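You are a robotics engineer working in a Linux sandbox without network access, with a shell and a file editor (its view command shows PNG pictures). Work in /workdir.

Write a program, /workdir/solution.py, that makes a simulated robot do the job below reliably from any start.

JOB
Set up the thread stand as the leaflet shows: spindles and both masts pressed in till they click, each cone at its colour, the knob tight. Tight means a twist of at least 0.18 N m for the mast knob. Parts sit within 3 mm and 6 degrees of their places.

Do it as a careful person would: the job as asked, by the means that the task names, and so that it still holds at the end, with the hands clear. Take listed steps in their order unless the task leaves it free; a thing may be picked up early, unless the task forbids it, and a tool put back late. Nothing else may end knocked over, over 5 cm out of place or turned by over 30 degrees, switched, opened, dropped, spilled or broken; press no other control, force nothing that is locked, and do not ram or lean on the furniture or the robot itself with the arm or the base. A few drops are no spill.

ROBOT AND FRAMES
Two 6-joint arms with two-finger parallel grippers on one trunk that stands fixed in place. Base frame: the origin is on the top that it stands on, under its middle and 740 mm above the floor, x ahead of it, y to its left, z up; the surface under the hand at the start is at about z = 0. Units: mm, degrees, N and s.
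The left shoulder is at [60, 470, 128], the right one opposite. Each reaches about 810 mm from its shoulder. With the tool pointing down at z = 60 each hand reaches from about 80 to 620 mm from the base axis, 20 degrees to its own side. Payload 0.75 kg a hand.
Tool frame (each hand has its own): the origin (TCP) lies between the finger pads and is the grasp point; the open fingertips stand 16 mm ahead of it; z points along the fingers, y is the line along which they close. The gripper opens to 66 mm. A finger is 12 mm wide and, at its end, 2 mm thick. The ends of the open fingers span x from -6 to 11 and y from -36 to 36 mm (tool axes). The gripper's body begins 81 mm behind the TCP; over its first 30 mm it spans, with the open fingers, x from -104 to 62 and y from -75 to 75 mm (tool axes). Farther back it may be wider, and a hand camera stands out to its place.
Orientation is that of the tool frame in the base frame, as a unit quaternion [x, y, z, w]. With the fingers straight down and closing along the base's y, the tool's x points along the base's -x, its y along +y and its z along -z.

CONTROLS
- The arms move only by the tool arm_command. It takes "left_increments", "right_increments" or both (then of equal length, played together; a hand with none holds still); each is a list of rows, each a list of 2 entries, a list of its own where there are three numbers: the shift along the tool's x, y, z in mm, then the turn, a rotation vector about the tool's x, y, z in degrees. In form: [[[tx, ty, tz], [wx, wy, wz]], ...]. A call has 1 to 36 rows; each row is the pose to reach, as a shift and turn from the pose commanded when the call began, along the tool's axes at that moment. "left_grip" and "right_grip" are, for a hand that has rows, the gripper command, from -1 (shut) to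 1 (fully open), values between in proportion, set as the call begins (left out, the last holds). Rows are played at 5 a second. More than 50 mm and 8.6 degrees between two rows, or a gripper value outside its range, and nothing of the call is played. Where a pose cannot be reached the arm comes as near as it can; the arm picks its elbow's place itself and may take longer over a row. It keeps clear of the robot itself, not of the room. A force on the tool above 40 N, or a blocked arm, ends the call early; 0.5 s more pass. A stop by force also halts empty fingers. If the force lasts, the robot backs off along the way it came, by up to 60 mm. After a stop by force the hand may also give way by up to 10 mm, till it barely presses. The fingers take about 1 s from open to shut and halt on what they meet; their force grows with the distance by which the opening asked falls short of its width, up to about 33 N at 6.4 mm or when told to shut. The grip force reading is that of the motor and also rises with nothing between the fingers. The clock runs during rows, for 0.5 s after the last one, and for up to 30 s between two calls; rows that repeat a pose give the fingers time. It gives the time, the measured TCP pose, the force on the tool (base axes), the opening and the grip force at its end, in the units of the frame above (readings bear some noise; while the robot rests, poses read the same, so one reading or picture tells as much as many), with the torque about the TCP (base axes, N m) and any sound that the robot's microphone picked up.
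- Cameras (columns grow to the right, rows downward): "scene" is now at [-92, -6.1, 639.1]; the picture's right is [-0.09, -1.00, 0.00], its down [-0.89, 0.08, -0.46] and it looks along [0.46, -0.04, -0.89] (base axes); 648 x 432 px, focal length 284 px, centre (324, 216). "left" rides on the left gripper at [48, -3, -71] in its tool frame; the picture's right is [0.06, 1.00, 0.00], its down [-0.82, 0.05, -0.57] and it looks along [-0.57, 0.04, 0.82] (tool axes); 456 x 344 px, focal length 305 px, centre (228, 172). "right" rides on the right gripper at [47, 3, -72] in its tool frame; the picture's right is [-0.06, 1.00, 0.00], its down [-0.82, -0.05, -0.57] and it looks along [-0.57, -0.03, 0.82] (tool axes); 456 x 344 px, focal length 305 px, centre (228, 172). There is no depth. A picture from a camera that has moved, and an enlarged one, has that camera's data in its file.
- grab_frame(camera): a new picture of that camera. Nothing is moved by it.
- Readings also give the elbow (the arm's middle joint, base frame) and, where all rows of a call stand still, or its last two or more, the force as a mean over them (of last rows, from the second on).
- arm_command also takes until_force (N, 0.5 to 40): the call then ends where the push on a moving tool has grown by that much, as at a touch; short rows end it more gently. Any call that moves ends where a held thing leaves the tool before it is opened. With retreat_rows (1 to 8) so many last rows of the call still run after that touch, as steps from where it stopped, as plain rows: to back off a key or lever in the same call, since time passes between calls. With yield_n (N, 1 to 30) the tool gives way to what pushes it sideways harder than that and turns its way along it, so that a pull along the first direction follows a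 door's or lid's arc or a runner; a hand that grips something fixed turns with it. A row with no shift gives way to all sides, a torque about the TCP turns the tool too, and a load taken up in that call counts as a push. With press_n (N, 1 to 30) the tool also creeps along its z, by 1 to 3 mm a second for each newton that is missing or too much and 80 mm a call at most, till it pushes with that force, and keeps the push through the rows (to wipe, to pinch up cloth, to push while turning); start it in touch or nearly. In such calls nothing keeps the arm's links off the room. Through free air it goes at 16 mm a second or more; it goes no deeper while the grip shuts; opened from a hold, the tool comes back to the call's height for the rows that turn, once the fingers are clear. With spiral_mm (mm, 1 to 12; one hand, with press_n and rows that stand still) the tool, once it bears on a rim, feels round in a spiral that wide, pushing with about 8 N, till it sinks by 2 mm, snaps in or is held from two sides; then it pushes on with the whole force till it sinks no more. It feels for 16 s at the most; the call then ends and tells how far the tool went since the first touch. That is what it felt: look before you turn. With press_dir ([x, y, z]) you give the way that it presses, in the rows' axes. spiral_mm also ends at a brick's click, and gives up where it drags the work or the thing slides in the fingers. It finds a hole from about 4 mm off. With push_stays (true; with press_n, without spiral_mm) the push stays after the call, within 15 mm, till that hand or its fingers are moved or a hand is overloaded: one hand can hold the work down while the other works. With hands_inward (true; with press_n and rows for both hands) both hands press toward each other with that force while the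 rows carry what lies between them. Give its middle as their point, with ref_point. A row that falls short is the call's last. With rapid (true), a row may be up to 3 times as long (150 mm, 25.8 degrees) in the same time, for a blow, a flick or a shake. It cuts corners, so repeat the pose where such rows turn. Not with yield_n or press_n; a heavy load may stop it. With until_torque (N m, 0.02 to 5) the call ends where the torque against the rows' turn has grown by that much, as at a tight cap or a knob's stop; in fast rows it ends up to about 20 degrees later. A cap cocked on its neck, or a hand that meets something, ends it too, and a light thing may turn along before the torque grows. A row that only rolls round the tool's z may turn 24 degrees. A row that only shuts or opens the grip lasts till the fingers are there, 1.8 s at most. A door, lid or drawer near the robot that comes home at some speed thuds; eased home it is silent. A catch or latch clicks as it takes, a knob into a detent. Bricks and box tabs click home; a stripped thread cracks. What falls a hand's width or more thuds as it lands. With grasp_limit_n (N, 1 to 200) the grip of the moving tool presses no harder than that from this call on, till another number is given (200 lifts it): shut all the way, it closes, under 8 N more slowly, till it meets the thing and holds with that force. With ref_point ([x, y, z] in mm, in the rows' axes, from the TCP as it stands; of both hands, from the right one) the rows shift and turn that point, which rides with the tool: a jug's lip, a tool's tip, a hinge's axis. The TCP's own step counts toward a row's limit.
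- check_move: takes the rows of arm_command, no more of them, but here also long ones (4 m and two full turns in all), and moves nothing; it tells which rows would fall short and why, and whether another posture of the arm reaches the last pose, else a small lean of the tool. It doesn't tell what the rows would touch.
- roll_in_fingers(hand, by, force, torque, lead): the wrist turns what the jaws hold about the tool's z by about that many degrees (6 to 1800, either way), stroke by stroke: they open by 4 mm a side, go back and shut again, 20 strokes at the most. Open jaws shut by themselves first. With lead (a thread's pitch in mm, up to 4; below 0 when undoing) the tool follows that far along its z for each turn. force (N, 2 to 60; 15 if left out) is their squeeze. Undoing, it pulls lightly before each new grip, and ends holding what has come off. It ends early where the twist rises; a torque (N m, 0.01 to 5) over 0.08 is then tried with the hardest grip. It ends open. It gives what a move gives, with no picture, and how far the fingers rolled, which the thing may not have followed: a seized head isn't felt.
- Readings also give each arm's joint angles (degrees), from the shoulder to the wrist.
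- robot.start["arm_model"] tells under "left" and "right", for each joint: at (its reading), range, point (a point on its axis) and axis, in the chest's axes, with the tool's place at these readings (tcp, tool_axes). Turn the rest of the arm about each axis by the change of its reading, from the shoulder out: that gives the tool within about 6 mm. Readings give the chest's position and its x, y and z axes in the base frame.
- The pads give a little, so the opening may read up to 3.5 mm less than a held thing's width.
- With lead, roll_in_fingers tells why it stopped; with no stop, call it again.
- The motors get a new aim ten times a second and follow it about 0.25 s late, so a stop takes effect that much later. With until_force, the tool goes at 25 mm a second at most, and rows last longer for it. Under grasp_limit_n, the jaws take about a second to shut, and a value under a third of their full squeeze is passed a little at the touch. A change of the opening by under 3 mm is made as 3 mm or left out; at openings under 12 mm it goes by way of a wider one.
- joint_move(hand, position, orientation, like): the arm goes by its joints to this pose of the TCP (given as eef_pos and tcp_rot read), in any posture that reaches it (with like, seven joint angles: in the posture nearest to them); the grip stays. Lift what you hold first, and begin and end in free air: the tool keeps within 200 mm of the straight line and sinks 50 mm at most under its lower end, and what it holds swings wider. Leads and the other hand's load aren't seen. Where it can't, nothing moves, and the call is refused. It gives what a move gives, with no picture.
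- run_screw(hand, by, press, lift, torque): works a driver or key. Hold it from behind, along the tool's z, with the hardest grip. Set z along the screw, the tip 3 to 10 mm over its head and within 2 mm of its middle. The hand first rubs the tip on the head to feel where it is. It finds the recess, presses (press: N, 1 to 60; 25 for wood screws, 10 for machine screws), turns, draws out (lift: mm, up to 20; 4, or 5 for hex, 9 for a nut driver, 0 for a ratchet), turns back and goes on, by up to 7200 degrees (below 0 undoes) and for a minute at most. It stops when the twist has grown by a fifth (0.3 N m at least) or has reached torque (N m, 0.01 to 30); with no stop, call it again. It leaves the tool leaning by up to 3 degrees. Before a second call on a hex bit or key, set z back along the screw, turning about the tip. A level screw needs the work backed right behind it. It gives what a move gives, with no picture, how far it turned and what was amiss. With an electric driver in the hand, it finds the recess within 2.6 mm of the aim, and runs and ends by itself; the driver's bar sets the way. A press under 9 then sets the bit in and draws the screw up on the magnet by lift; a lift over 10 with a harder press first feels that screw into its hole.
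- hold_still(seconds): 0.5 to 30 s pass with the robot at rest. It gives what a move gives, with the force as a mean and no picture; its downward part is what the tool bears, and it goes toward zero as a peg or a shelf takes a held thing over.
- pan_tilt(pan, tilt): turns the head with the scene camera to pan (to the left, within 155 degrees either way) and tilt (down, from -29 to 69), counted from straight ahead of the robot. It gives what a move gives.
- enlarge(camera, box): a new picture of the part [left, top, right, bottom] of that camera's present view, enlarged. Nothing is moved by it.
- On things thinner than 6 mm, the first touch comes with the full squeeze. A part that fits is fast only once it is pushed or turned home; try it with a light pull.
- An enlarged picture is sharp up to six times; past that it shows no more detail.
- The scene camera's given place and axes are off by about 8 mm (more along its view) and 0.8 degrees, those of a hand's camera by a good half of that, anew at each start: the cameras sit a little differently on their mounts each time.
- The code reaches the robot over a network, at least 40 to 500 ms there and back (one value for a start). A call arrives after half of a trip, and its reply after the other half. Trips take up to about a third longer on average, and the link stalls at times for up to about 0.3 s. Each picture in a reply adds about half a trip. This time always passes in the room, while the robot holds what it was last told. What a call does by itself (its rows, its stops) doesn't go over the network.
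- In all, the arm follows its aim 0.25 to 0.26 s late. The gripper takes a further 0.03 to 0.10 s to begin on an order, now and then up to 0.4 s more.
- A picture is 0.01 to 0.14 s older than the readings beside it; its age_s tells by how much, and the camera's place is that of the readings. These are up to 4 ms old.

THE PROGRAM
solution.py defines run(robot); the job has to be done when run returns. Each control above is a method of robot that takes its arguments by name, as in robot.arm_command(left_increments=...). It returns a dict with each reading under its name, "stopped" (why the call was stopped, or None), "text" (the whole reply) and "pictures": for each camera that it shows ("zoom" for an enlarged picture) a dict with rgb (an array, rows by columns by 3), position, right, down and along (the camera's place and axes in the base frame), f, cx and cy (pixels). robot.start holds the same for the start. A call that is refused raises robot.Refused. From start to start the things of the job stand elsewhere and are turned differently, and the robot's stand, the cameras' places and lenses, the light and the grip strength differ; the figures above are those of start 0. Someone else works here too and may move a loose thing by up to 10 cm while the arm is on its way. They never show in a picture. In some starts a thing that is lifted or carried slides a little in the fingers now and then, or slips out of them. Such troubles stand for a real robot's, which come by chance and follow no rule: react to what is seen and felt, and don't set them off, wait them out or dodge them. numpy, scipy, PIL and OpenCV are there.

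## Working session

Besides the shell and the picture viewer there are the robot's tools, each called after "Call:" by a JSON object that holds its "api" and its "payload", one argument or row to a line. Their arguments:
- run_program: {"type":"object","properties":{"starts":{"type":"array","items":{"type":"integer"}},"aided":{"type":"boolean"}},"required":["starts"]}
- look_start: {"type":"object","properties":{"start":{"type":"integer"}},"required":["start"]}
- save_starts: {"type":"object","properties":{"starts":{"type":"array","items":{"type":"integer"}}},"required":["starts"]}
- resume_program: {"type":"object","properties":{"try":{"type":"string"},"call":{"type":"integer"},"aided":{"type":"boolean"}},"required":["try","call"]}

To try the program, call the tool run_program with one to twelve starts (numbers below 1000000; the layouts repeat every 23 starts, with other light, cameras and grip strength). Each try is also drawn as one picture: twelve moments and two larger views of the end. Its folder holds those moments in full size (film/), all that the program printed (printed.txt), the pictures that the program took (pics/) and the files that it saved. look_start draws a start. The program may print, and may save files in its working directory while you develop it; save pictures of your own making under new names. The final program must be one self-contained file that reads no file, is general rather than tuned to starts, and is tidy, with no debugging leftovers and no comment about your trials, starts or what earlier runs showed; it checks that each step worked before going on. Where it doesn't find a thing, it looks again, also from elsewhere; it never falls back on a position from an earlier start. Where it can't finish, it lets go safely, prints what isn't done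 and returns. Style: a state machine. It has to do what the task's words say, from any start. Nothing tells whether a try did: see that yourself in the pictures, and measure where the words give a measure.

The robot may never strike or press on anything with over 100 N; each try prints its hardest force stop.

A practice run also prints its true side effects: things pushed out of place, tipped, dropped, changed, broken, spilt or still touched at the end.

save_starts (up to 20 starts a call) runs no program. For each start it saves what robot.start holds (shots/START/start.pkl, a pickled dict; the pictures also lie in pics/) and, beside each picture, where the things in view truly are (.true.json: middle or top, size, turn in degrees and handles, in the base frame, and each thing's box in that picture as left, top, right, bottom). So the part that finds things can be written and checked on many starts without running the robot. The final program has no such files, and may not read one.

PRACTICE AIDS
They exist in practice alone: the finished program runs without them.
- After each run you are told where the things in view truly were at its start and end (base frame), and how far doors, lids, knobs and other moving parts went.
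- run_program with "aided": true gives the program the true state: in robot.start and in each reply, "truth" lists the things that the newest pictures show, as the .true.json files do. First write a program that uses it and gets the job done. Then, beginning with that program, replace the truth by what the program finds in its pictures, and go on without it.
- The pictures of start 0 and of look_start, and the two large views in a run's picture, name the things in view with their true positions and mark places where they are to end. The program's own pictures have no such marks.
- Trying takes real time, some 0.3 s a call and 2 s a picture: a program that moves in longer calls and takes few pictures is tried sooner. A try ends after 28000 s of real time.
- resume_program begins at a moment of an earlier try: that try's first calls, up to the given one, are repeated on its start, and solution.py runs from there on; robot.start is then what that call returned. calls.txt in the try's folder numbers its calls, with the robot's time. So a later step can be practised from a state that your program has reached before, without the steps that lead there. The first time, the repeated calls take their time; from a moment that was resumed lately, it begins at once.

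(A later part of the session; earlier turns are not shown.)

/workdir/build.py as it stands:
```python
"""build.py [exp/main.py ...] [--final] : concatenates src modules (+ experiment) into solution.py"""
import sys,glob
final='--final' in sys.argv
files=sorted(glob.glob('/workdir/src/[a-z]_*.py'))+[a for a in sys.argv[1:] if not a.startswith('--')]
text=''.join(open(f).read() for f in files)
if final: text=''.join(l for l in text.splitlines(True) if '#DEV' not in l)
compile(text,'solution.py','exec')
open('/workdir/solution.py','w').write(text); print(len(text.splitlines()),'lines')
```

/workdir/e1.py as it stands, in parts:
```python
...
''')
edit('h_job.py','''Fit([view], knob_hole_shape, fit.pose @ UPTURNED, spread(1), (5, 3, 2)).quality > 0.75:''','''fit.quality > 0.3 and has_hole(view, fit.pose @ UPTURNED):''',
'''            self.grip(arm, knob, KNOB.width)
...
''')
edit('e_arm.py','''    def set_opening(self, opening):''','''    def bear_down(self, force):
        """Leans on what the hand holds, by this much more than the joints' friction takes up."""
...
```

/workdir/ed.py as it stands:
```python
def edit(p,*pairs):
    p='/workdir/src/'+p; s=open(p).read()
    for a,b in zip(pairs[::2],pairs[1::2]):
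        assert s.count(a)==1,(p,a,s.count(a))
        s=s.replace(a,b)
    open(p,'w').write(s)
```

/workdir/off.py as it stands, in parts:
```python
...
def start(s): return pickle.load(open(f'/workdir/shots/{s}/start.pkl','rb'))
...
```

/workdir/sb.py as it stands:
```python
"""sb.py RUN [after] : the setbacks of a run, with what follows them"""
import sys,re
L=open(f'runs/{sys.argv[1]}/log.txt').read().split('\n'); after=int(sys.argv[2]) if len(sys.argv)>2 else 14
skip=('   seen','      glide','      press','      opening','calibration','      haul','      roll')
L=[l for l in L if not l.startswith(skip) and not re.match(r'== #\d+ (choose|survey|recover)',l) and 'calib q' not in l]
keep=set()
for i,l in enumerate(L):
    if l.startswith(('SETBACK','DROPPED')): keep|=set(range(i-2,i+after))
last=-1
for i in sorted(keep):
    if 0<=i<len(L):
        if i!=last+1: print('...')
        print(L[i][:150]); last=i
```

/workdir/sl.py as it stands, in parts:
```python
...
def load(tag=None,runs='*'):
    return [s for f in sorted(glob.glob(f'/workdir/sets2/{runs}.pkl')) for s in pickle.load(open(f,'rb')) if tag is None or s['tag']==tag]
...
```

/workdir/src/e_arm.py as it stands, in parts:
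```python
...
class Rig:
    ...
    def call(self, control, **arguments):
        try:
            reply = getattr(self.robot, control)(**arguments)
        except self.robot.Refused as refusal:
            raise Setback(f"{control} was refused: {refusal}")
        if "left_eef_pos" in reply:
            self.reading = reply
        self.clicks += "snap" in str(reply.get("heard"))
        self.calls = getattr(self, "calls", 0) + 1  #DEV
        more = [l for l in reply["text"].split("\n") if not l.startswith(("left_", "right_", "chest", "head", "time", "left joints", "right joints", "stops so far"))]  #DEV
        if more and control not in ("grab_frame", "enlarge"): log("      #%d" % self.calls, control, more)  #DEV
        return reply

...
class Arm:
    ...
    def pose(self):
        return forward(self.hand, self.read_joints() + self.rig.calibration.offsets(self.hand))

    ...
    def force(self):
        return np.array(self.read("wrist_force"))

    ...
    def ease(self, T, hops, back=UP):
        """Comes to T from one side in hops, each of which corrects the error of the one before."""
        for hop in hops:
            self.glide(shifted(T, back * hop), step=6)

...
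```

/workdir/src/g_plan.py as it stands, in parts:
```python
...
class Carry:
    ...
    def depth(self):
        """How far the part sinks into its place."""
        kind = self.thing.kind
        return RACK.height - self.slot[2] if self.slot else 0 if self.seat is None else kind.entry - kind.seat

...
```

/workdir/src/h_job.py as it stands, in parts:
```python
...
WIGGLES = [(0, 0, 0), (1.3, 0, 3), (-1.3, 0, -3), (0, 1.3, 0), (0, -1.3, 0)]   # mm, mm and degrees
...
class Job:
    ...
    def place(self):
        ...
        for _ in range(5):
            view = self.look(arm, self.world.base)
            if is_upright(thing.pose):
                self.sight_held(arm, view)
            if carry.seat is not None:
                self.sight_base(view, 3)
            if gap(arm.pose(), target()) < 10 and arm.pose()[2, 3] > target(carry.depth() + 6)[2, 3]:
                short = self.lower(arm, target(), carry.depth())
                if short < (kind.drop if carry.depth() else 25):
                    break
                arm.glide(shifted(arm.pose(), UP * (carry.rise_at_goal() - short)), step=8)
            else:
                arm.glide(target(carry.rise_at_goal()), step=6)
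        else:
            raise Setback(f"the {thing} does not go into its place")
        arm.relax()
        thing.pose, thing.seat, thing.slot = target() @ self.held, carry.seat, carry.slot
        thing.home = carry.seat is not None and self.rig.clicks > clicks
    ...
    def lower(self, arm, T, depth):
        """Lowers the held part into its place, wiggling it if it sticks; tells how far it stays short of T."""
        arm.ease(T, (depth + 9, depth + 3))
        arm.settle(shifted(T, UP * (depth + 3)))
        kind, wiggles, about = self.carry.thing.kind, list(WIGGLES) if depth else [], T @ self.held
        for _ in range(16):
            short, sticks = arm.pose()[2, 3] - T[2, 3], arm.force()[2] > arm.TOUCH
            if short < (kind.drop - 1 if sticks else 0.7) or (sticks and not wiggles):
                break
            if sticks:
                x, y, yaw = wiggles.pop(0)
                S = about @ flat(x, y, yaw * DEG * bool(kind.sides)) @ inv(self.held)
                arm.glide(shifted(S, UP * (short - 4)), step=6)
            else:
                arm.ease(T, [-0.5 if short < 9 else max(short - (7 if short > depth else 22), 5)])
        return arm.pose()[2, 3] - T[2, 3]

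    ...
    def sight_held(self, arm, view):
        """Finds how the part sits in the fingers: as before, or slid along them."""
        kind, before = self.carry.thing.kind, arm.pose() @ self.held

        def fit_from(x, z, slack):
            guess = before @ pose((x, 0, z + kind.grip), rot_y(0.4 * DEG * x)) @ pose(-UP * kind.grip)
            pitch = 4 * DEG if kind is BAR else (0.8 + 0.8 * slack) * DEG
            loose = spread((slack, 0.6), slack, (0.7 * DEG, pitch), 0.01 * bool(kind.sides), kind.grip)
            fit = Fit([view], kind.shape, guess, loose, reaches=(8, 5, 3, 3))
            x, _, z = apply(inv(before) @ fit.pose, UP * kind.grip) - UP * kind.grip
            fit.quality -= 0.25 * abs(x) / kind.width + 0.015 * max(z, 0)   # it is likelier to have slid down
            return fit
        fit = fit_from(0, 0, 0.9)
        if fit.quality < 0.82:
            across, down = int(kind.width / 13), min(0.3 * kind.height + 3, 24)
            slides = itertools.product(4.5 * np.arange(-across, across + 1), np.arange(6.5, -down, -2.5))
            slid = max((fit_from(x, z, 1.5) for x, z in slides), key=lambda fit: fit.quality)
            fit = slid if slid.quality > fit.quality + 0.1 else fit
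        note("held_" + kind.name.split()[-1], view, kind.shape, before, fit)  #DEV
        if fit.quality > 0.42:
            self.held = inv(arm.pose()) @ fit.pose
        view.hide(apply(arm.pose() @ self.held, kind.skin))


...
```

```bash
cd /workdir && python3 - <<'EOF'
from ed import edit
edit('e_arm.py',
'''        self.clicks += "snap" in str(reply.get("heard"))
''','''        heard = str(reply.get("heard"))
        self.clicks += heard.count("snap") - heard.count("pop")     # a pop is a click undone
''')
edit('h_job.py',
'''                if short < (kind.drop if carry.depth() else 25):
''','''                if self.rig.clicks > clicks or short < (kind.drop if carry.depth() else 25):
''',
'''        kind, wiggles, about = self.carry.thing.kind, list(WIGGLES) if depth else [], T @ self.held
        for _ in range(16):
            short, sticks = arm.pose()[2, 3] - T[2, 3], arm.force()[2] > arm.TOUCH
            if short < (kind.drop - 1 if sticks else 0.7) or (sticks and not wiggles):
''','''        kind, wiggles, about = self.carry.thing.kind, list(WIGGLES) if depth else [], T @ self.held
        for _ in range(16):
            short, sticks = arm.pose()[2, 3] - T[2, 3], arm.force()[2] > arm.TOUCH
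            if self.rig.clicks > clicks or short < (kind.drop - 1 if sticks else 0.7) or (sticks and not wiggles):
''',
'''        arm.ease(T, (depth + 9, depth + 3))
''','''        clicks = self.rig.clicks
        arm.ease(T, (depth + 9, depth + 3))
''',
'''min(0.3 * kind.height + 3, 24)''','''min(kind.height - kind.grip + 4, 34)''')
EOF
python3 build.py; cat runs/043_start116/printed.txt | head -20; python3 sb.py 043_start116 10 | head -80; python3 - <<'EOF'
import pickle
s=pickle.load(open('/workdir/shots/0/start.pkl','rb')); print(s.keys())
EOF
grep -h "heard" runs/045_start134/calls.txt | head -3
```

```text
2598 lines
tighten: the fingers did not get hold of the knob
inspect: the knob is not in its place
place: the knob does not go into its place
survey: the left hand found no clear way
place: the knob does not go into its place
place: the knob does not go into its place
pick: the knob is upside down
The thread stand is set up.
...
   #503 knob q=0.68 n=44 d [-0.5  0.2  0.9 -0.  -0.   0. ] at [231.  -85.1 261.9]
      #510 arm_command ['heard: thud']
SETBACK tighten the fingers did not get hold of the knob
== #524 inspect t=1125
   #526 placed_knob q=0.13 n=10 d [-1.3 -3.1  0.   0.   0.   0. ] at [231.4 -88.5 261. ]
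   #528 placed_knob q=0.09 n=8 d [-1.2 -3.5 -0.2 -0.  -0.  -0. ] at [231.6 -88.8 260.8]
SETBACK inspect the knob is not in its place
== #537 pick t=1148
pick knob [199.45 -25.08   0.  ] lean 0 to 0.0 [231.52 -85.14 261.  ] lean 0 left tilt 30 30 cost 4.1
   #539 knob q=0.65 n=40 d [ 0.  -0.5  2.3 -0.  -0.  -0. ] at [199.1 -25.4   2.3]
   #541 knob q=0.58 n=37 d [-0.4 -0.2  0.2 -0.  -0.   0. ] at [198.7 -25.1   2.5]
      held [-2.47  2.16 -1.72  0.15  0.41 -0.04]
== #545 place t=1170
   #547 held_knob q=0.67 n=34 d [-4.   0.1  1.4 -0.1 -0.5 -0. ] at [230.4 -81.7 284. ]
   #562 held_knob q=0.71 n=34 d [-0.5  0.2  0.6  0.   0.6 -0. ] at [230.6 -84.  280.9]
   #576 held_knob q=0.69 n=33 d [ 0.1 -0.   0.   0.2 -0.  -0. ] at [230.3 -85.4 276.5]
   #592 held_knob q=0.74 n=35 d [-0.2  0.2 -0.3  0.1  0.4 -0. ] at [232.3 -86.  276.2]
   #604 held_knob q=0.55 n=26 d [ 0.  -0.   0.1 -0.   0.9  0. ] at [232.2 -85.2 272.7]
SETBACK place the knob does not go into its place
SETBACK survey the left hand found no clear way
== #635 replan t=1308
== #635 place t=1308
   #637 held_knob q=0.59 n=28 d [-0.  -0.2  0.2 -0.   0.5  0. ] at [233.9 -84.  279.7]
   #652 held_knob q=0.55 n=26 d [-0.2  0.  -0.2 -0.   0.7  0. ] at [231.4 -85.5 271.7]
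   #654 held_knob q=0.55 n=26 d [-0.1 -0.1  0.1 -0.   0.  -0. ] at [231.8 -85.1 270.8]
   #656 held_knob q=0.57 n=27 d [-0.2  0.  -0.4 -0.   0.2 -0. ] at [231.3 -85.6 279.1]
   #671 held_knob q=0.53 n=25 d [-0.  -0.   0.1  0.   1.5  0. ] at [231.1 -84.1 282.8]
SETBACK place the knob does not go into its place
== #694 replan t=1405
== #694 place t=1405
   #696 held_knob q=0.55 n=26 d [-0.1 -0.   0.1  0.   0.8 -0. ] at [238.2 -83.4 275.8]
   #711 held_knob q=0.54 n=26 d [-0.1  0.1  0.1  0.   0.9 -0. ] at [233.7 -85.2 275.4]
   #724 held_knob q=0.52 n=24 d [ 0.1 -0.2  0.2 -0.   0.4  0. ] at [231.4 -83.5 270. ]
   #726 held_knob q=0.55 n=26 d [-0.1 -0.2 -0.1 -0.  -0.  -0. ] at [231.6 -85.1 270.4]
   #728 held_knob q=0.52 n=25 d [-0.1  0.2 -0.2  0.  -0.   0. ] at [231.9 -86.  271.8]
SETBACK place the knob does not go into its place
== #738 replan t=1478
== #738 place t=1478
   #741 held_knob q=0.47 n=22 d [-0.   0.3 -0.2 -0.1 -0.2 -0. ] at [201.9  15.4  23.9]
== #747 pick t=1504
pick knob [195.  15.   0.] lean 0 to 0.0 [231.52 -85.14 261.  ] lean 0 left tilt -30 -30 cost 4.1
   #749 knob q=0.46 n=27 d [ 2.1  5.1  1.8  0.  -0.  -0. ] at [190.6  11.6   1.8]
SETBACK pick the knob is upside down
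== #759 review t=1527
   #761 examine_knob q=0.91 n=307 d [ -0.4  -0.3   1.3   1.    0.3 150. ] at [190.4  12.1  18.5]
   #764 examine_knob q=0.91 n=307 d [ -0.4  -0.3   1.3   1.    0.3 150. ] at [190.4  12.1  18.5]
   #766 examine_knob q=0.91 n=307 d [ -0.4  -0.3   1.3   1.    0.3 150. ] at [190.4  12.1  18.5]
== #766 pick t=1556
pick knob [190.39  12.1   18.46] lean 179 to None [219.  90.  15.] lean 90 left tilt -131 -131 cost 1.5
      held [-3.99  0.46  4.36 -0.12  0.1  -0.13]
== #772 place t=1600
   #782 examine_knob q=0.84 n=167 d [  0.6  -0.1  -0.8  -0.6   1.7 180. ] at [219.8  89.9  15.6]
dict_keys(['stopped', 'text', 'time', 'left_eef_pos', 'left_tcp_rot', 'left_wrist_force', 'left_moment', 'left_gripper_width', 'left_gripper_force', 'left_joint angles', 'left_elbow', 'right_eef_pos', 'right_tcp_rot', 'right_wrist_force', 'right_moment', 'right_gripper_width', 'right_gripper_force', 'right_joint angles', 'right_elbow', 'chest position', 'chest axes', 'head pan, tilt', 'pictures', 'arm_model'])
```

```bash
cd /workdir && cat src/f_world.py
```

```text
# ---------------------------------------------------------------- what is where

CELL = 3.0
GRID = np.stack(np.meshgrid(np.arange(-60, 780, CELL), np.arange(-630, 690, CELL), indexing="ij"), -1)


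def level(z):
    """The grid of cells over the table, at height z."""
    return np.dstack([GRID, np.full(GRID.shape[:2], float(z))])


def cells(points):
    index = np.clip(np.round((points[..., :2] - GRID[0, 0]) / CELL), 0, np.array(GRID.shape[:2]) - 1).astype(int)
    return index[..., 0], index[..., 1]


def outside(solid, points):
    """How far points lie outside a solid, seen from above."""
    x, y, half_x, half_y, radius = solid[:5]
    return norm(np.maximum(np.abs(points[..., :2] - (x, y)) - (half_x, half_y), 0)) - radius


@dataclass(eq=False)
class Thing:
    kind: Kind
    pose: np.ndarray
    colour: str = None
    slot: tuple = None      # its place in the rack
    seat: float = None      # where along the base it has been fitted
    home: bool = False      # whether it has been pressed home or tightened there
    presses: int = 0        # how often it has stood the hardest push there
    suspect: bool = False   # whether it needs a close look before it is taken

    def __str__(self):
        return f"{self.colour} cone" if self.kind is CONE else self.kind.name

    def middle(self):
        return apply(self.pose, UP * self.kind.height / 2)

    def is_astray(self):
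        """Whether a loose part rests otherwise than such parts are laid out."""
        return self.slot is None and (self.kind.patch is None or not is_upright(self.pose) or self.pose[2, 3] > 6)

    def same(self, other):
        return self is other or (other is not None and self.slot is not None and self.slot == other.slot)

    def share(self, view, colour):
        """How much of the thing's body has this colour in a view; NaN if it is out of view."""
        x, y, half_x, half_y, radius, bottom, top = self.kind.patch
        inner = skin((x, y, 0.6 * half_x, 0.6 * half_y, 0.6 * radius, bottom, top), 6.0)
        seen, hit = view.shows(colour, apply(self.pose, inner))
        return hit.sum() / seen.sum() if seen.mean() > 0.3 else np.nan

    def is_gone(self, view):
        return self.kind.patch is not None and self.share(view, "table") > 0.6

    def hide_in(self, view):
        for solid in self.kind.solids:
            points = apply(self.pose, skin(solid))
            view.hide(points, points[:, 2].max() - 2)


# The robot's own fixed parts: what its arms and the camera's pole stand on, and that pole.
MOUNTS = Thing(Kind("mounts", None, (rod(55, 0, 15), rod(42, 0, 60, x=-5), *[
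    solid for x, y, _ in SHOULDER.values()
    for solid in (rod(108, 0, 22, x, y), rod(72, 0, 85, x, y), rod(55, 0, 170, x, y))])), np.eye(4))
POLE = Thing(Kind("pole", None, (rod(42, 60, 700, x=-5),)), np.eye(4))


def candidates(view, kind, colour, count, taken):
    """The likeliest poses of a thing of this colour standing on the table, with their scores."""
    heights = np.linspace(*kind.patch[-2:], 3)
    body = np.mean([view.shows(colour, level(z))[1] for z in heights], 0).astype("f4")
    table = np.max([view.shows("table", level(z))[1] for z in (0, *heights[1:])], 0).astype("f4")
    body[taken] = 0
    half = int((norm(np.array(kind.patch[2:4])) + kind.patch[4] + 25) / CELL)
    around = np.dstack(np.mgrid[-half:half + 1, -half:half + 1]) * CELL
    yaws = [0.0] if kind.patch[4] else np.arange(0, 180, 4) * DEG
    scores = []
    for yaw in yaws:
        away = outside(kind.patch, around @ rot_z(yaw)[:2, :2])
        within, halo = (away <= 0).astype("f4"), ((away > 8) & (away < 20)).astype("f4")
        share = [cv2.filter2D(image, -1, kernel / kernel.sum(), borderType=cv2.BORDER_CONSTANT)
                 for image, kernel in ((body, within), (table, halo))]
        scores.append(share[0] * share[1])
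    score, yaw, found = np.max(scores, 0), np.take(yaws, np.argmax(scores, 0)), []
    for _ in range(count):
        best = np.unravel_index(score.argmax(), score.shape)
        found.append((flat(*GRID[best], yaw[best]), score[best]))
        score[footprint(found[-1][0], [kind.patch], 25)] = 0
    return found


def footprint(T, solids, margin):
    """The cells that these solids cover at pose T."""
    return distance_to(np.any([hull_of(np.c_[cells(apply(T, skin(solid)))]) for solid in solids], 0)) <= margin


def hull_of(indices):
    return cv2.fillConvexPoly(np.zeros(GRID.shape[:2], "u1"), cv2.convexHull(indices[:, ::-1].astype("i4")), 1) > 0


def distance_to(mask):
    return cv2.distanceTransform((mask == 0).astype("u1"), cv2.DIST_L2, 5) * CELL


def fit_standing(view, kind, guess, shift=6.0, slack=0.0):
    """Fits a thing that stands on the table; slack allows for an uncalibrated camera."""
    yaws = (0, 22, 45, 67) if kind is EXTENSION else (0,)
    loose = spread(shift, 12 * slack, DEG * slack, 0.2 if kind is EXTENSION else 0.05 * bool(kind.sides))
    return max((Fit([view], kind.shape, guess @ flat(0, 0, yaw * DEG), loose) for yaw in yaws),
               key=lambda fit: fit.quality)


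def fit_resting(views, kind, shape, guess, slack=1.0):
    """Fits a part that stands or lies at about guess, with less quality where much of it is hidden."""
    if is_upright(guess):
        loose = spread(4, slack, 0.3 * slack ** 2 * DEG, 0.2 * bool(kind.sides), kind.height / 2)
    else:
        loose = spread((slack, 4), 4, (5 * DEG, slack * DEG), 0, kind.height / 2)
    fit = Fit(views, shape, guess, loose, reaches=(4 + 2 * slack, 6, 4, 3, 2, 2)[slack == 1:])
    whole = Outline(apply(inv(fit.pose), views[0].pose[:3, 3]), fit.pose[2, :3])
    shape(whole)
    shown = max(len(outline_in(view, shape, fit.pose)[0]) for view in views)
    fit.quality *= min(1, shown / (0.75 * len(np.vstack(whole.rows))))
    fit.shape = shape
    return fit


def rummage(view, rests, centre, span):
    """For each of these rests, its likeliest place within span of a point: (score, pose, shape), the best first."""
    trials = [(score, T, shape) for rest, shape in rests
              for T, score in search(view, shape, pose(centre) @ rest, (span, span, 0, 0, 0, 0), pose(centre))]
    return sorted(trials, key=lambda trial: -trial[0])


def fits_about(view, kind, centre, span):
    """Fits of a part that stands or lies within span of a point, from its likeliest poses there."""
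    trials = rummage(view, kind.rests, centre, span)
    best = trials[:3] + [trial for trial in trials[3:] if trial[2] == kind.shape][:1]
    return [fit_resting([view], kind, shape, T) for score, T, shape in best if score > 0.12]


def either_way(kind, T):
    """A fallen part's pose, and the same with its ends changed over."""
    return [T, T @ pose(UP * kind.height, rot_y(np.pi) @ rot_z(np.pi))][:1 + (T[2, 2] < 0.8 and kind.height > 80)]


def fit_in_hole(views, kind, mouth, depth):
    """Fits a rod that stands in a hole, right down in it or cocked in its mouth."""
    cocked = [T @ pose(R=rot_y(18 * DEG)) @ inv(T) @ pose(-UP * 4) for T in turned_round(36)]
    fits = [fit_resting(views, kind, kind.shape, mouth @ T, 5) for T in [pose(-UP * depth)] + cocked]
    for fit in fits:
        fit.quality *= gap(fit.pose, mouth) < 8 and -depth - 4 < fit.pose[2, 3] - mouth[2, 3] < 3
    return max(fits, key=lambda fit: fit.quality)


def identify(views, kind, point, holes):
    """The best fit of a part that rests about a point: on the table, in a hole, or anyhow on top of something."""
    fits = [fit_resting(views, kind, fit.shape, T) for view in views
            for fit in fits_about(view, kind, np.r_[point[:2], 0], 30) for T in either_way(kind, fit.pose)]
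    fits += [fit_in_hole(views, kind, *hole) for hole in holes if gap(hole[0], pose(point)) < 35]
    if len(views) > 1 and max((fit.quality for fit in fits), default=0) < 0.75:
        trials = []
        for first, second in zip(views, views[1:] + views[:1]):
            for score, T, shape in rummage(first, kind.tumbles, np.r_[point[:2], 10], 30)[:40]:
                middle = apply(T, UP * kind.height / 2)
                sight = pose(middle, np.linalg.svd((middle - first.pose[:3, 3])[None])[2].T)
                T, more = search(second, shape, T, (28, 2, 2, 0, 0, 0), sight)[0]
                trials.append((score + more, T, shape))
        for _, guess, shape in sorted(trials, key=lambda trial: -trial[0])[:8]:
            for T in either_way(kind, guess):
                fit = fit_resting(views, kind, shape, T, 5)
                fit.quality -= 0.08
                fits += [fit] if -3 < apply(fit.pose, kind.sections)[..., 2].min() < 30 else []
    return max(fits, key=lambda fit: fit.quality, default=None)


def has_hole(view, T):
    """Whether the middle of the knob's face at T is much darker than the rest of it."""
    rim = KNOB.sections[0] / KNOB.profile[0][0]
    light = view.sample(view.project(apply(T, np.multiply.outer((0, 1, 2, 3, 4, 8), rim))), 1.0).mean(-1)
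    return np.median(light[-1]) - np.percentile(light[:-1], 5) > 0.45


def levelled(kind, T):
    """A standing part's pose without the slight lean of a fit."""
    return shifted(flat(0, 0, yaw_of(T), -kind.grip), apply(T, UP * kind.grip)) if is_upright(T) else T


def is_upright(T):
    return lean_of(T) < 6 * DEG


def tags_shown(view, base):
    """How much of the four colour tags shows where they belong on a base at this pose."""
    spots = np.array([(x, TAG_Y + y, PLATE_TOP) for x in range(-15, 16, 5) for y in range(-12, 13, 3)])
    return sum(view.shows(colour, apply(base, spots + (seat, 0, 0)))[1].mean() for colour, seat in SEATS.items())


class World:
    """The things on the table as last seen, the parts fitted so far, and where there is room."""

    WANTED = [(BAR, "black", 1), *[(CONE, colour, 1) for colour in SEATS],
              (HOLDER, "black", 4), (KNOB, "red", 1), (EXTENSION, "black", 1), (SPINDLE, None, 4), (MAST, None, 1)]

    def __init__(self):
        self.base = self.rack = self.carried = None
        self.loose, self.fitted, self.slots = [], [], None
        self.bare = self.wall_distance = None
        self.shunned = []   # tool poses at which something went wrong

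    def racked(self):
        return [Thing(kind, self.rack.pose @ pose((x, 0, z)), slot=(kind, x, z)) for kind, x, z in self.slots]

    def things(self):
        return [self.base, self.rack, *self.racked(), *self.loose, *self.fitted]

    def obstacles(self, without=None):
        return Obstacles([t for t in self.things() if not t.same(without)], self.wall_distance, self.shunned)

    def take(self, thing):
        self.forget(thing)
        self.bare |= footprint(thing.pose, thing.kind.solids, 10) & (thing.slot is None)
        self.carried = thing
        for other in self.loose:
            other.suspect |= not is_upright(other.pose)

    def put(self, thing):
        self.carried = None
        if thing.slot:
            self.slots.append(thing.slot)
        else:
            (self.loose if thing.seat is None else self.fitted).append(thing)

    def move_base(self, T):
        for thing in self.fitted:
            thing.pose = T @ inv(self.base.pose) @ thing.pose
        self.base.pose = T

    def survey(self, view):
        """Finds everything in a picture of the whole table."""
        self.find_base(view)
        self.find_rack(view)
        self.bare = view.shows("table", level(0))[1]
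        if self.wall_distance is None:
            self.find_walls(view)
        self.find_loose(view)

    def find_base(self, view):
        if self.base:
            for thing in self.fitted:
                thing.hide_in(view)
            fit = Fit([view], base_shape, self.base.pose, spread(5, yaw=0.03))
            view.cover[:] = -np.inf
            if fit.quality > 0.6:
                if norm(fit.pose - self.base.pose)[:2].max() > 3:
                    self.move_base(fit.pose)
                return
        guess, score = candidates(view, BASE, "white", 1, self.taken([]))[0]
        guess = max(guess, guess @ flat(0, 2 * BASE.patch[1], np.pi), key=lambda T: tags_shown(view, T))
        fit = fit_standing(view, BASE, guess, slack=not self.base)
        log("base", score, fit.quality, fit.pose[:3, 3], tags_shown(view, guess), tags_shown(view, guess @ flat(0, -7, np.pi)))  #DEV
        if score < 0.3 or fit.quality < 0.4:
            raise Setback("the base was not found")
        self.base = self.base or Thing(BASE, np.eye(4), "white")
        self.move_base(flat(*view.on_plane(view.project(apply(fit.pose, UP * 20)), 20)[:2], yaw_of(fit.pose)))

    def find_rack(self, view):
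        guess, score = candidates(view, RACK, "wood", 1, self.taken([self.base]))[0]
        if score < 0.4:
            if self.rack is None:
                raise Setback("the rack was not found")
            return
        ways = [fit_standing(view, RACK, guess).pose @ flat(0, 0, yaw) for yaw in (0, np.pi)]
        if self.rack is None:
            self.slots = list(RACK_SLOTS)
            _, x, z = RACK_SLOTS[-1]
            merits = [search(view, mast_shape, T @ pose((x, 0, z)), (8, 8, 0, 0, 0, 0), step=1.5)[0][1] for T in ways]
            log("rack ways", merits)  #DEV
        else:
            merits = [T[:3, 0] @ self.rack.pose[:3, 0] for T in ways]
        self.rack = Thing(RACK, ways[np.argmax(merits)], "wood")

    def find_walls(self, view):
        """A wall runs along the table's left edge; what is pale and large beyond the parts is the leaflet."""
        pale = view.shows("white", level(0))[1] & (GRID[..., 0] > 380) & (GRID[..., 1] > -250)
        pale &= ~footprint(self.base.pose, BASE.solids, 35)
        pale = distance_to(distance_to(~pale) > 18) <= 18
        pale = distance_to(distance_to(pale) > 70) > 70
        left_edge = np.nonzero(self.bare[(GRID[:, 0, 0] > 100) & (GRID[:, 0, 0] < 600)].sum(0) > 15)[0].max()
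        pale[:, left_edge:] = True
        self.wall_distance = distance_to(np.maximum.accumulate(pale, 0))

    def missing(self):
        """The parts whose whereabouts are not known."""
        known = [(t.kind, t.colour) for t in (*self.racked(), *self.loose, *self.fitted, self.carried) if t]
        missing = [Thing(kind, None, colour) for kind, colour, count in self.WANTED if known.count((kind, colour)) < count]
        return sorted(missing, key=lambda thing: ORDER.index(thing.kind))

    def forget(self, thing):
        self.slots = [slot for slot in self.slots if slot != thing.slot]
        self.loose = [t for t in self.loose if t is not thing]

    def holes(self, kind):
        """The empty holes that such a part fits into: their mouths and depths."""
        holes = [(self.rack.pose @ pose((x, 0, RACK.height)), RACK.height - z) for owner, x, z in RACK_SLOTS
                 if owner is kind and (owner, x, z) not in self.slots]
        return holes + [(self.base.pose @ pose((x, 0, SEAT_TOP)), SEAT_TOP - kind.seat) for x in SEATS.values()
                        if kind is SPINDLE and all(t.seat != x for t in self.fitted)]

    def hide_in(self, view, but=None):
        """Covers the walls and the known things in a view."""
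        for thing in [MOUNTS] + self.things():
            if thing is not but:
                thing.hide_in(view)
        behind = view.on_plane(np.dstack(np.indices(view.cover.shape)[::-1]), 0)
        view.cover[self.wall_distance[cells(behind)] < 3] = np.inf

    def hunt(self, view, thing, earlier=None):
        """The likeliest poses of a missing part in a view, the best first."""
        self.hide_in(view, but=self.base)
        kind, news, fits = thing.kind, view.news(earlier), []
        self.base.hide_in(view)
        top = hull_of(np.argwhere(distance_to(~self.bare) > 10)) & (self.wall_distance > 10)
        for z, area in ((0, top), (SEAT_TOP, footprint(self.base.pose, BASE.solids[:1], 0))):
            seen, coloured = view.shows(thing.colour or "table", level(z + 8))
            likely = (seen if kind in CLICK_IN else coloured) & area & view.at(news, view.project(level(z + 8)))
            for i, j in itertools.product(*[range(0, n, 20) for n in area.shape]):
                if likely[i:i + 20, j:j + 20].sum() > 6:
                    fits += fits_about(view, kind, np.r_[GRID[i, j] + 10 * CELL, z], 33)
        fits += [fit_in_hole([view], kind, *hole) for hole in self.holes(kind)]
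        fits = [fit for fit in fits if fit.quality > 0.33 and top[cells(apply(fit.pose, UP * kind.height / 2))]]
        for fit in fits:
            fit.quality *= view.at(news, outline_in(view, fit.shape, fit.pose)[1]).mean()
        chosen = []
        for fit in sorted(fits, key=lambda fit: -fit.quality):
            found = Thing(kind, fit.pose, thing.colour)
            if (fit.quality > 0.3 and (not thing.colour or found.share(view, thing.colour) > 0.4)
                    and all(norm(found.middle() - t.middle()) > 35 for t in chosen)):
                chosen.append(found)
                log("   hunt", found, "%.2f" % fit.quality, found.middle().round(), "lean %.0f" % (lean_of(fit.pose) / DEG))  #DEV
        return chosen

    def taken(self, things):
        return np.any([footprint(t.pose, t.kind.solids, 5) for t in (MOUNTS, *things)], 0)

    def find_loose(self, view):
        """Brings the loose parts up to date; one that is not seen stays unless its place is bare."""
        found = [t for t in self.loose if t.is_astray() and not t.is_gone(view)]
        taken = self.taken([self.base, self.rack, *found])
        for kind, colour, count in self.WANTED:
            count -= sum(t.kind is kind and t.colour == colour for t in (*self.fitted, *found, self.carried) if t)
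            seen = []
            for guess, score in candidates(view, kind, colour, count + 1, taken) if count and colour else ():
                fit = fit_standing(view, kind, guess)
                if score > (0.62 if colour == "black" else 0.3) and fit.quality > 0.45:
                    seen.append((score * fit.quality, Thing(kind, fit.pose, colour)))
            log("   seen", kind.name, colour, [(round(float(s), 2), t.pose[:2, 3].round().tolist()) for s, t in seen])  #DEV
            seen = [thing for _, thing in sorted(seen, key=lambda s: -s[0])]
            seen += [Thing(kind, t.pose, colour) for t in self.loose
                     if t.kind is kind and t.colour == colour and t not in found and not t.is_gone(view)
                     and all(gap(t.pose, other.pose) > 35 for other in seen)]
            found += seen[:count]
            taken |= self.taken(seen[:count])
        self.loose = found


class Obstacles:
    """Tells how far points are from the robot's fixed parts, the walls and some things."""

    LEAN = 0.4      # the leaflet leans back, which leaves more room higher up

    def __init__(self, things, wall_distance, shunned=()):
        self.wall_distance, self.shunned = wall_distance, shunned
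        solids = [(t.pose @ pose((x, y, (bottom + top) / 2)), (half_x, half_y, (top - bottom) / 2), radius)
                  for t in (MOUNTS, POLE, *things)
                  for x, y, half_x, half_y, radius, bottom, top in t.kind.solids]
        self.frames, self.half, self.radius = (np.array(column, "f4") for column in zip(*solids))
        self.extent = (np.abs(self.frames[:, :3, :3]) @ self.half[..., None])[..., 0] + self.radius[:, None]

    def dislike(self, T):
        return sum(2.0 for S in self.shunned if gap(S, T) < 60 and effort(pose(R=S[:3, :3]), pose(R=T[:3, :3])) < 100)

    def clearance(self, points, enough=50.0):
        low, high = points.min(0), points.max(0)
        near = (np.abs(self.frames[:, :3, 3] - (low + high) / 2) < self.extent + (high - low) / 2 + enough).all(1)
        frames, half = self.frames[near], self.half[near, None]
        d = np.maximum(np.abs((points.astype("f4") - frames[:, None, :3, 3]) @ frames[:, :3, :3]) - half, 0)
        side = np.hypot(d[..., 0], d[..., 1]) - self.radius[near, None]
        solids = np.where(d[..., 2] > 0, np.hypot(np.maximum(side, 0), d[..., 2]), side).min(initial=enough)
        return min(solids, self.wall_distance[cells(points - points[:, 2:] * (self.LEAN, 0, 0))].min() - 3)
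```

```bash
cd /workdir && cp runs/045_start134/st/0429.pkl resume.pkl
```

```text
(no output)
```

Call:
{"api": "resume_program", "payload": {
  "try": "045_start134",
  "call": 429
}}

```text
start 134: the program ran to its end; ended at 1207 s after 149 calls; force stops 0; side effects: none; picture: runs/049_start134/film.png
truly, at the start (base frame, mm): thread stand base middle [523.0, 18.0, 20.0], turned 5.0 degrees; cone holder middle [143.0, -228.0, 16.0], turned -28.0 degrees; overlock cone middle [350.0, 232.0, 48.0], turned -101.0 degrees; cone holder middle [532.0, -106.0, 16.0], turned 24.0 degrees; overlock cone middle [240.0, 254.0, 48.0], turned -72.0 degrees; cone holder middle [350.0, -147.0, 16.0], turned 155.0 degrees; overlock cone middle [374.0, 398.0, 48.0], turned 20.0 degrees; cone holder middle [354.0, -362.0, 16.0], turned 91.0 degrees; overlock cone middle [202.0, 466.0, 48.0], turned -111.0 degrees; thread guide bar middle [181.0, 55.0, 7.0], turned -122.0 degrees; spindle middle [516.0, -189.0, 59.0], turned -79.0 degrees; spindle middle [523.0, -226.0, 59.0], turned -79.0 degrees; spindle middle [531.0, -263.0, 59.0], turned -79.0 degrees; spindle middle [538.0, -300.0, 59.0], turned -79.0 degrees; lower mast middle [546.0, -340.0, 83.0], turned -79.0 degrees; mast extension middle [443.0, -275.0, 58.0], turned -87.0 degrees
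truly, at the end (base frame, mm): thread stand base middle [236.0, -88.0, 20.0], turned 17.0 degrees; overlock cone middle [95.0, -128.0, 75.0], turned -144.0 degrees; overlock cone middle [178.0, -102.0, 75.0], turned -71.0 degrees; overlock cone middle [292.0, -69.0, 75.0], turned -39.0 degrees; overlock cone middle [375.0, -45.0, 75.0], turned 40.0 degrees; thread guide bar middle [235.0, -85.0, 248.0], turned 17.0 degrees; lower mast middle [235.0, -85.0, 90.0], turned 17.0 degrees; mast extension middle [235.0, -85.0, 209.0], turned -74.0 degrees; mast knob middle [235.0, -85.0, 264.0], turned -172.0 degrees; leaflet middle [605.0, 381.0, 133.0], turned -72.0 degrees; spindle block middle [529.0, -266.0, 13.0], turned -77.0 degrees
The thread stand is set up.
```

```bash
cd /workdir && rm -f resume.pkl && python3 build.py && rm -rf src_bak13 && cp -r src src_bak13
```

```text
2598 lines
```

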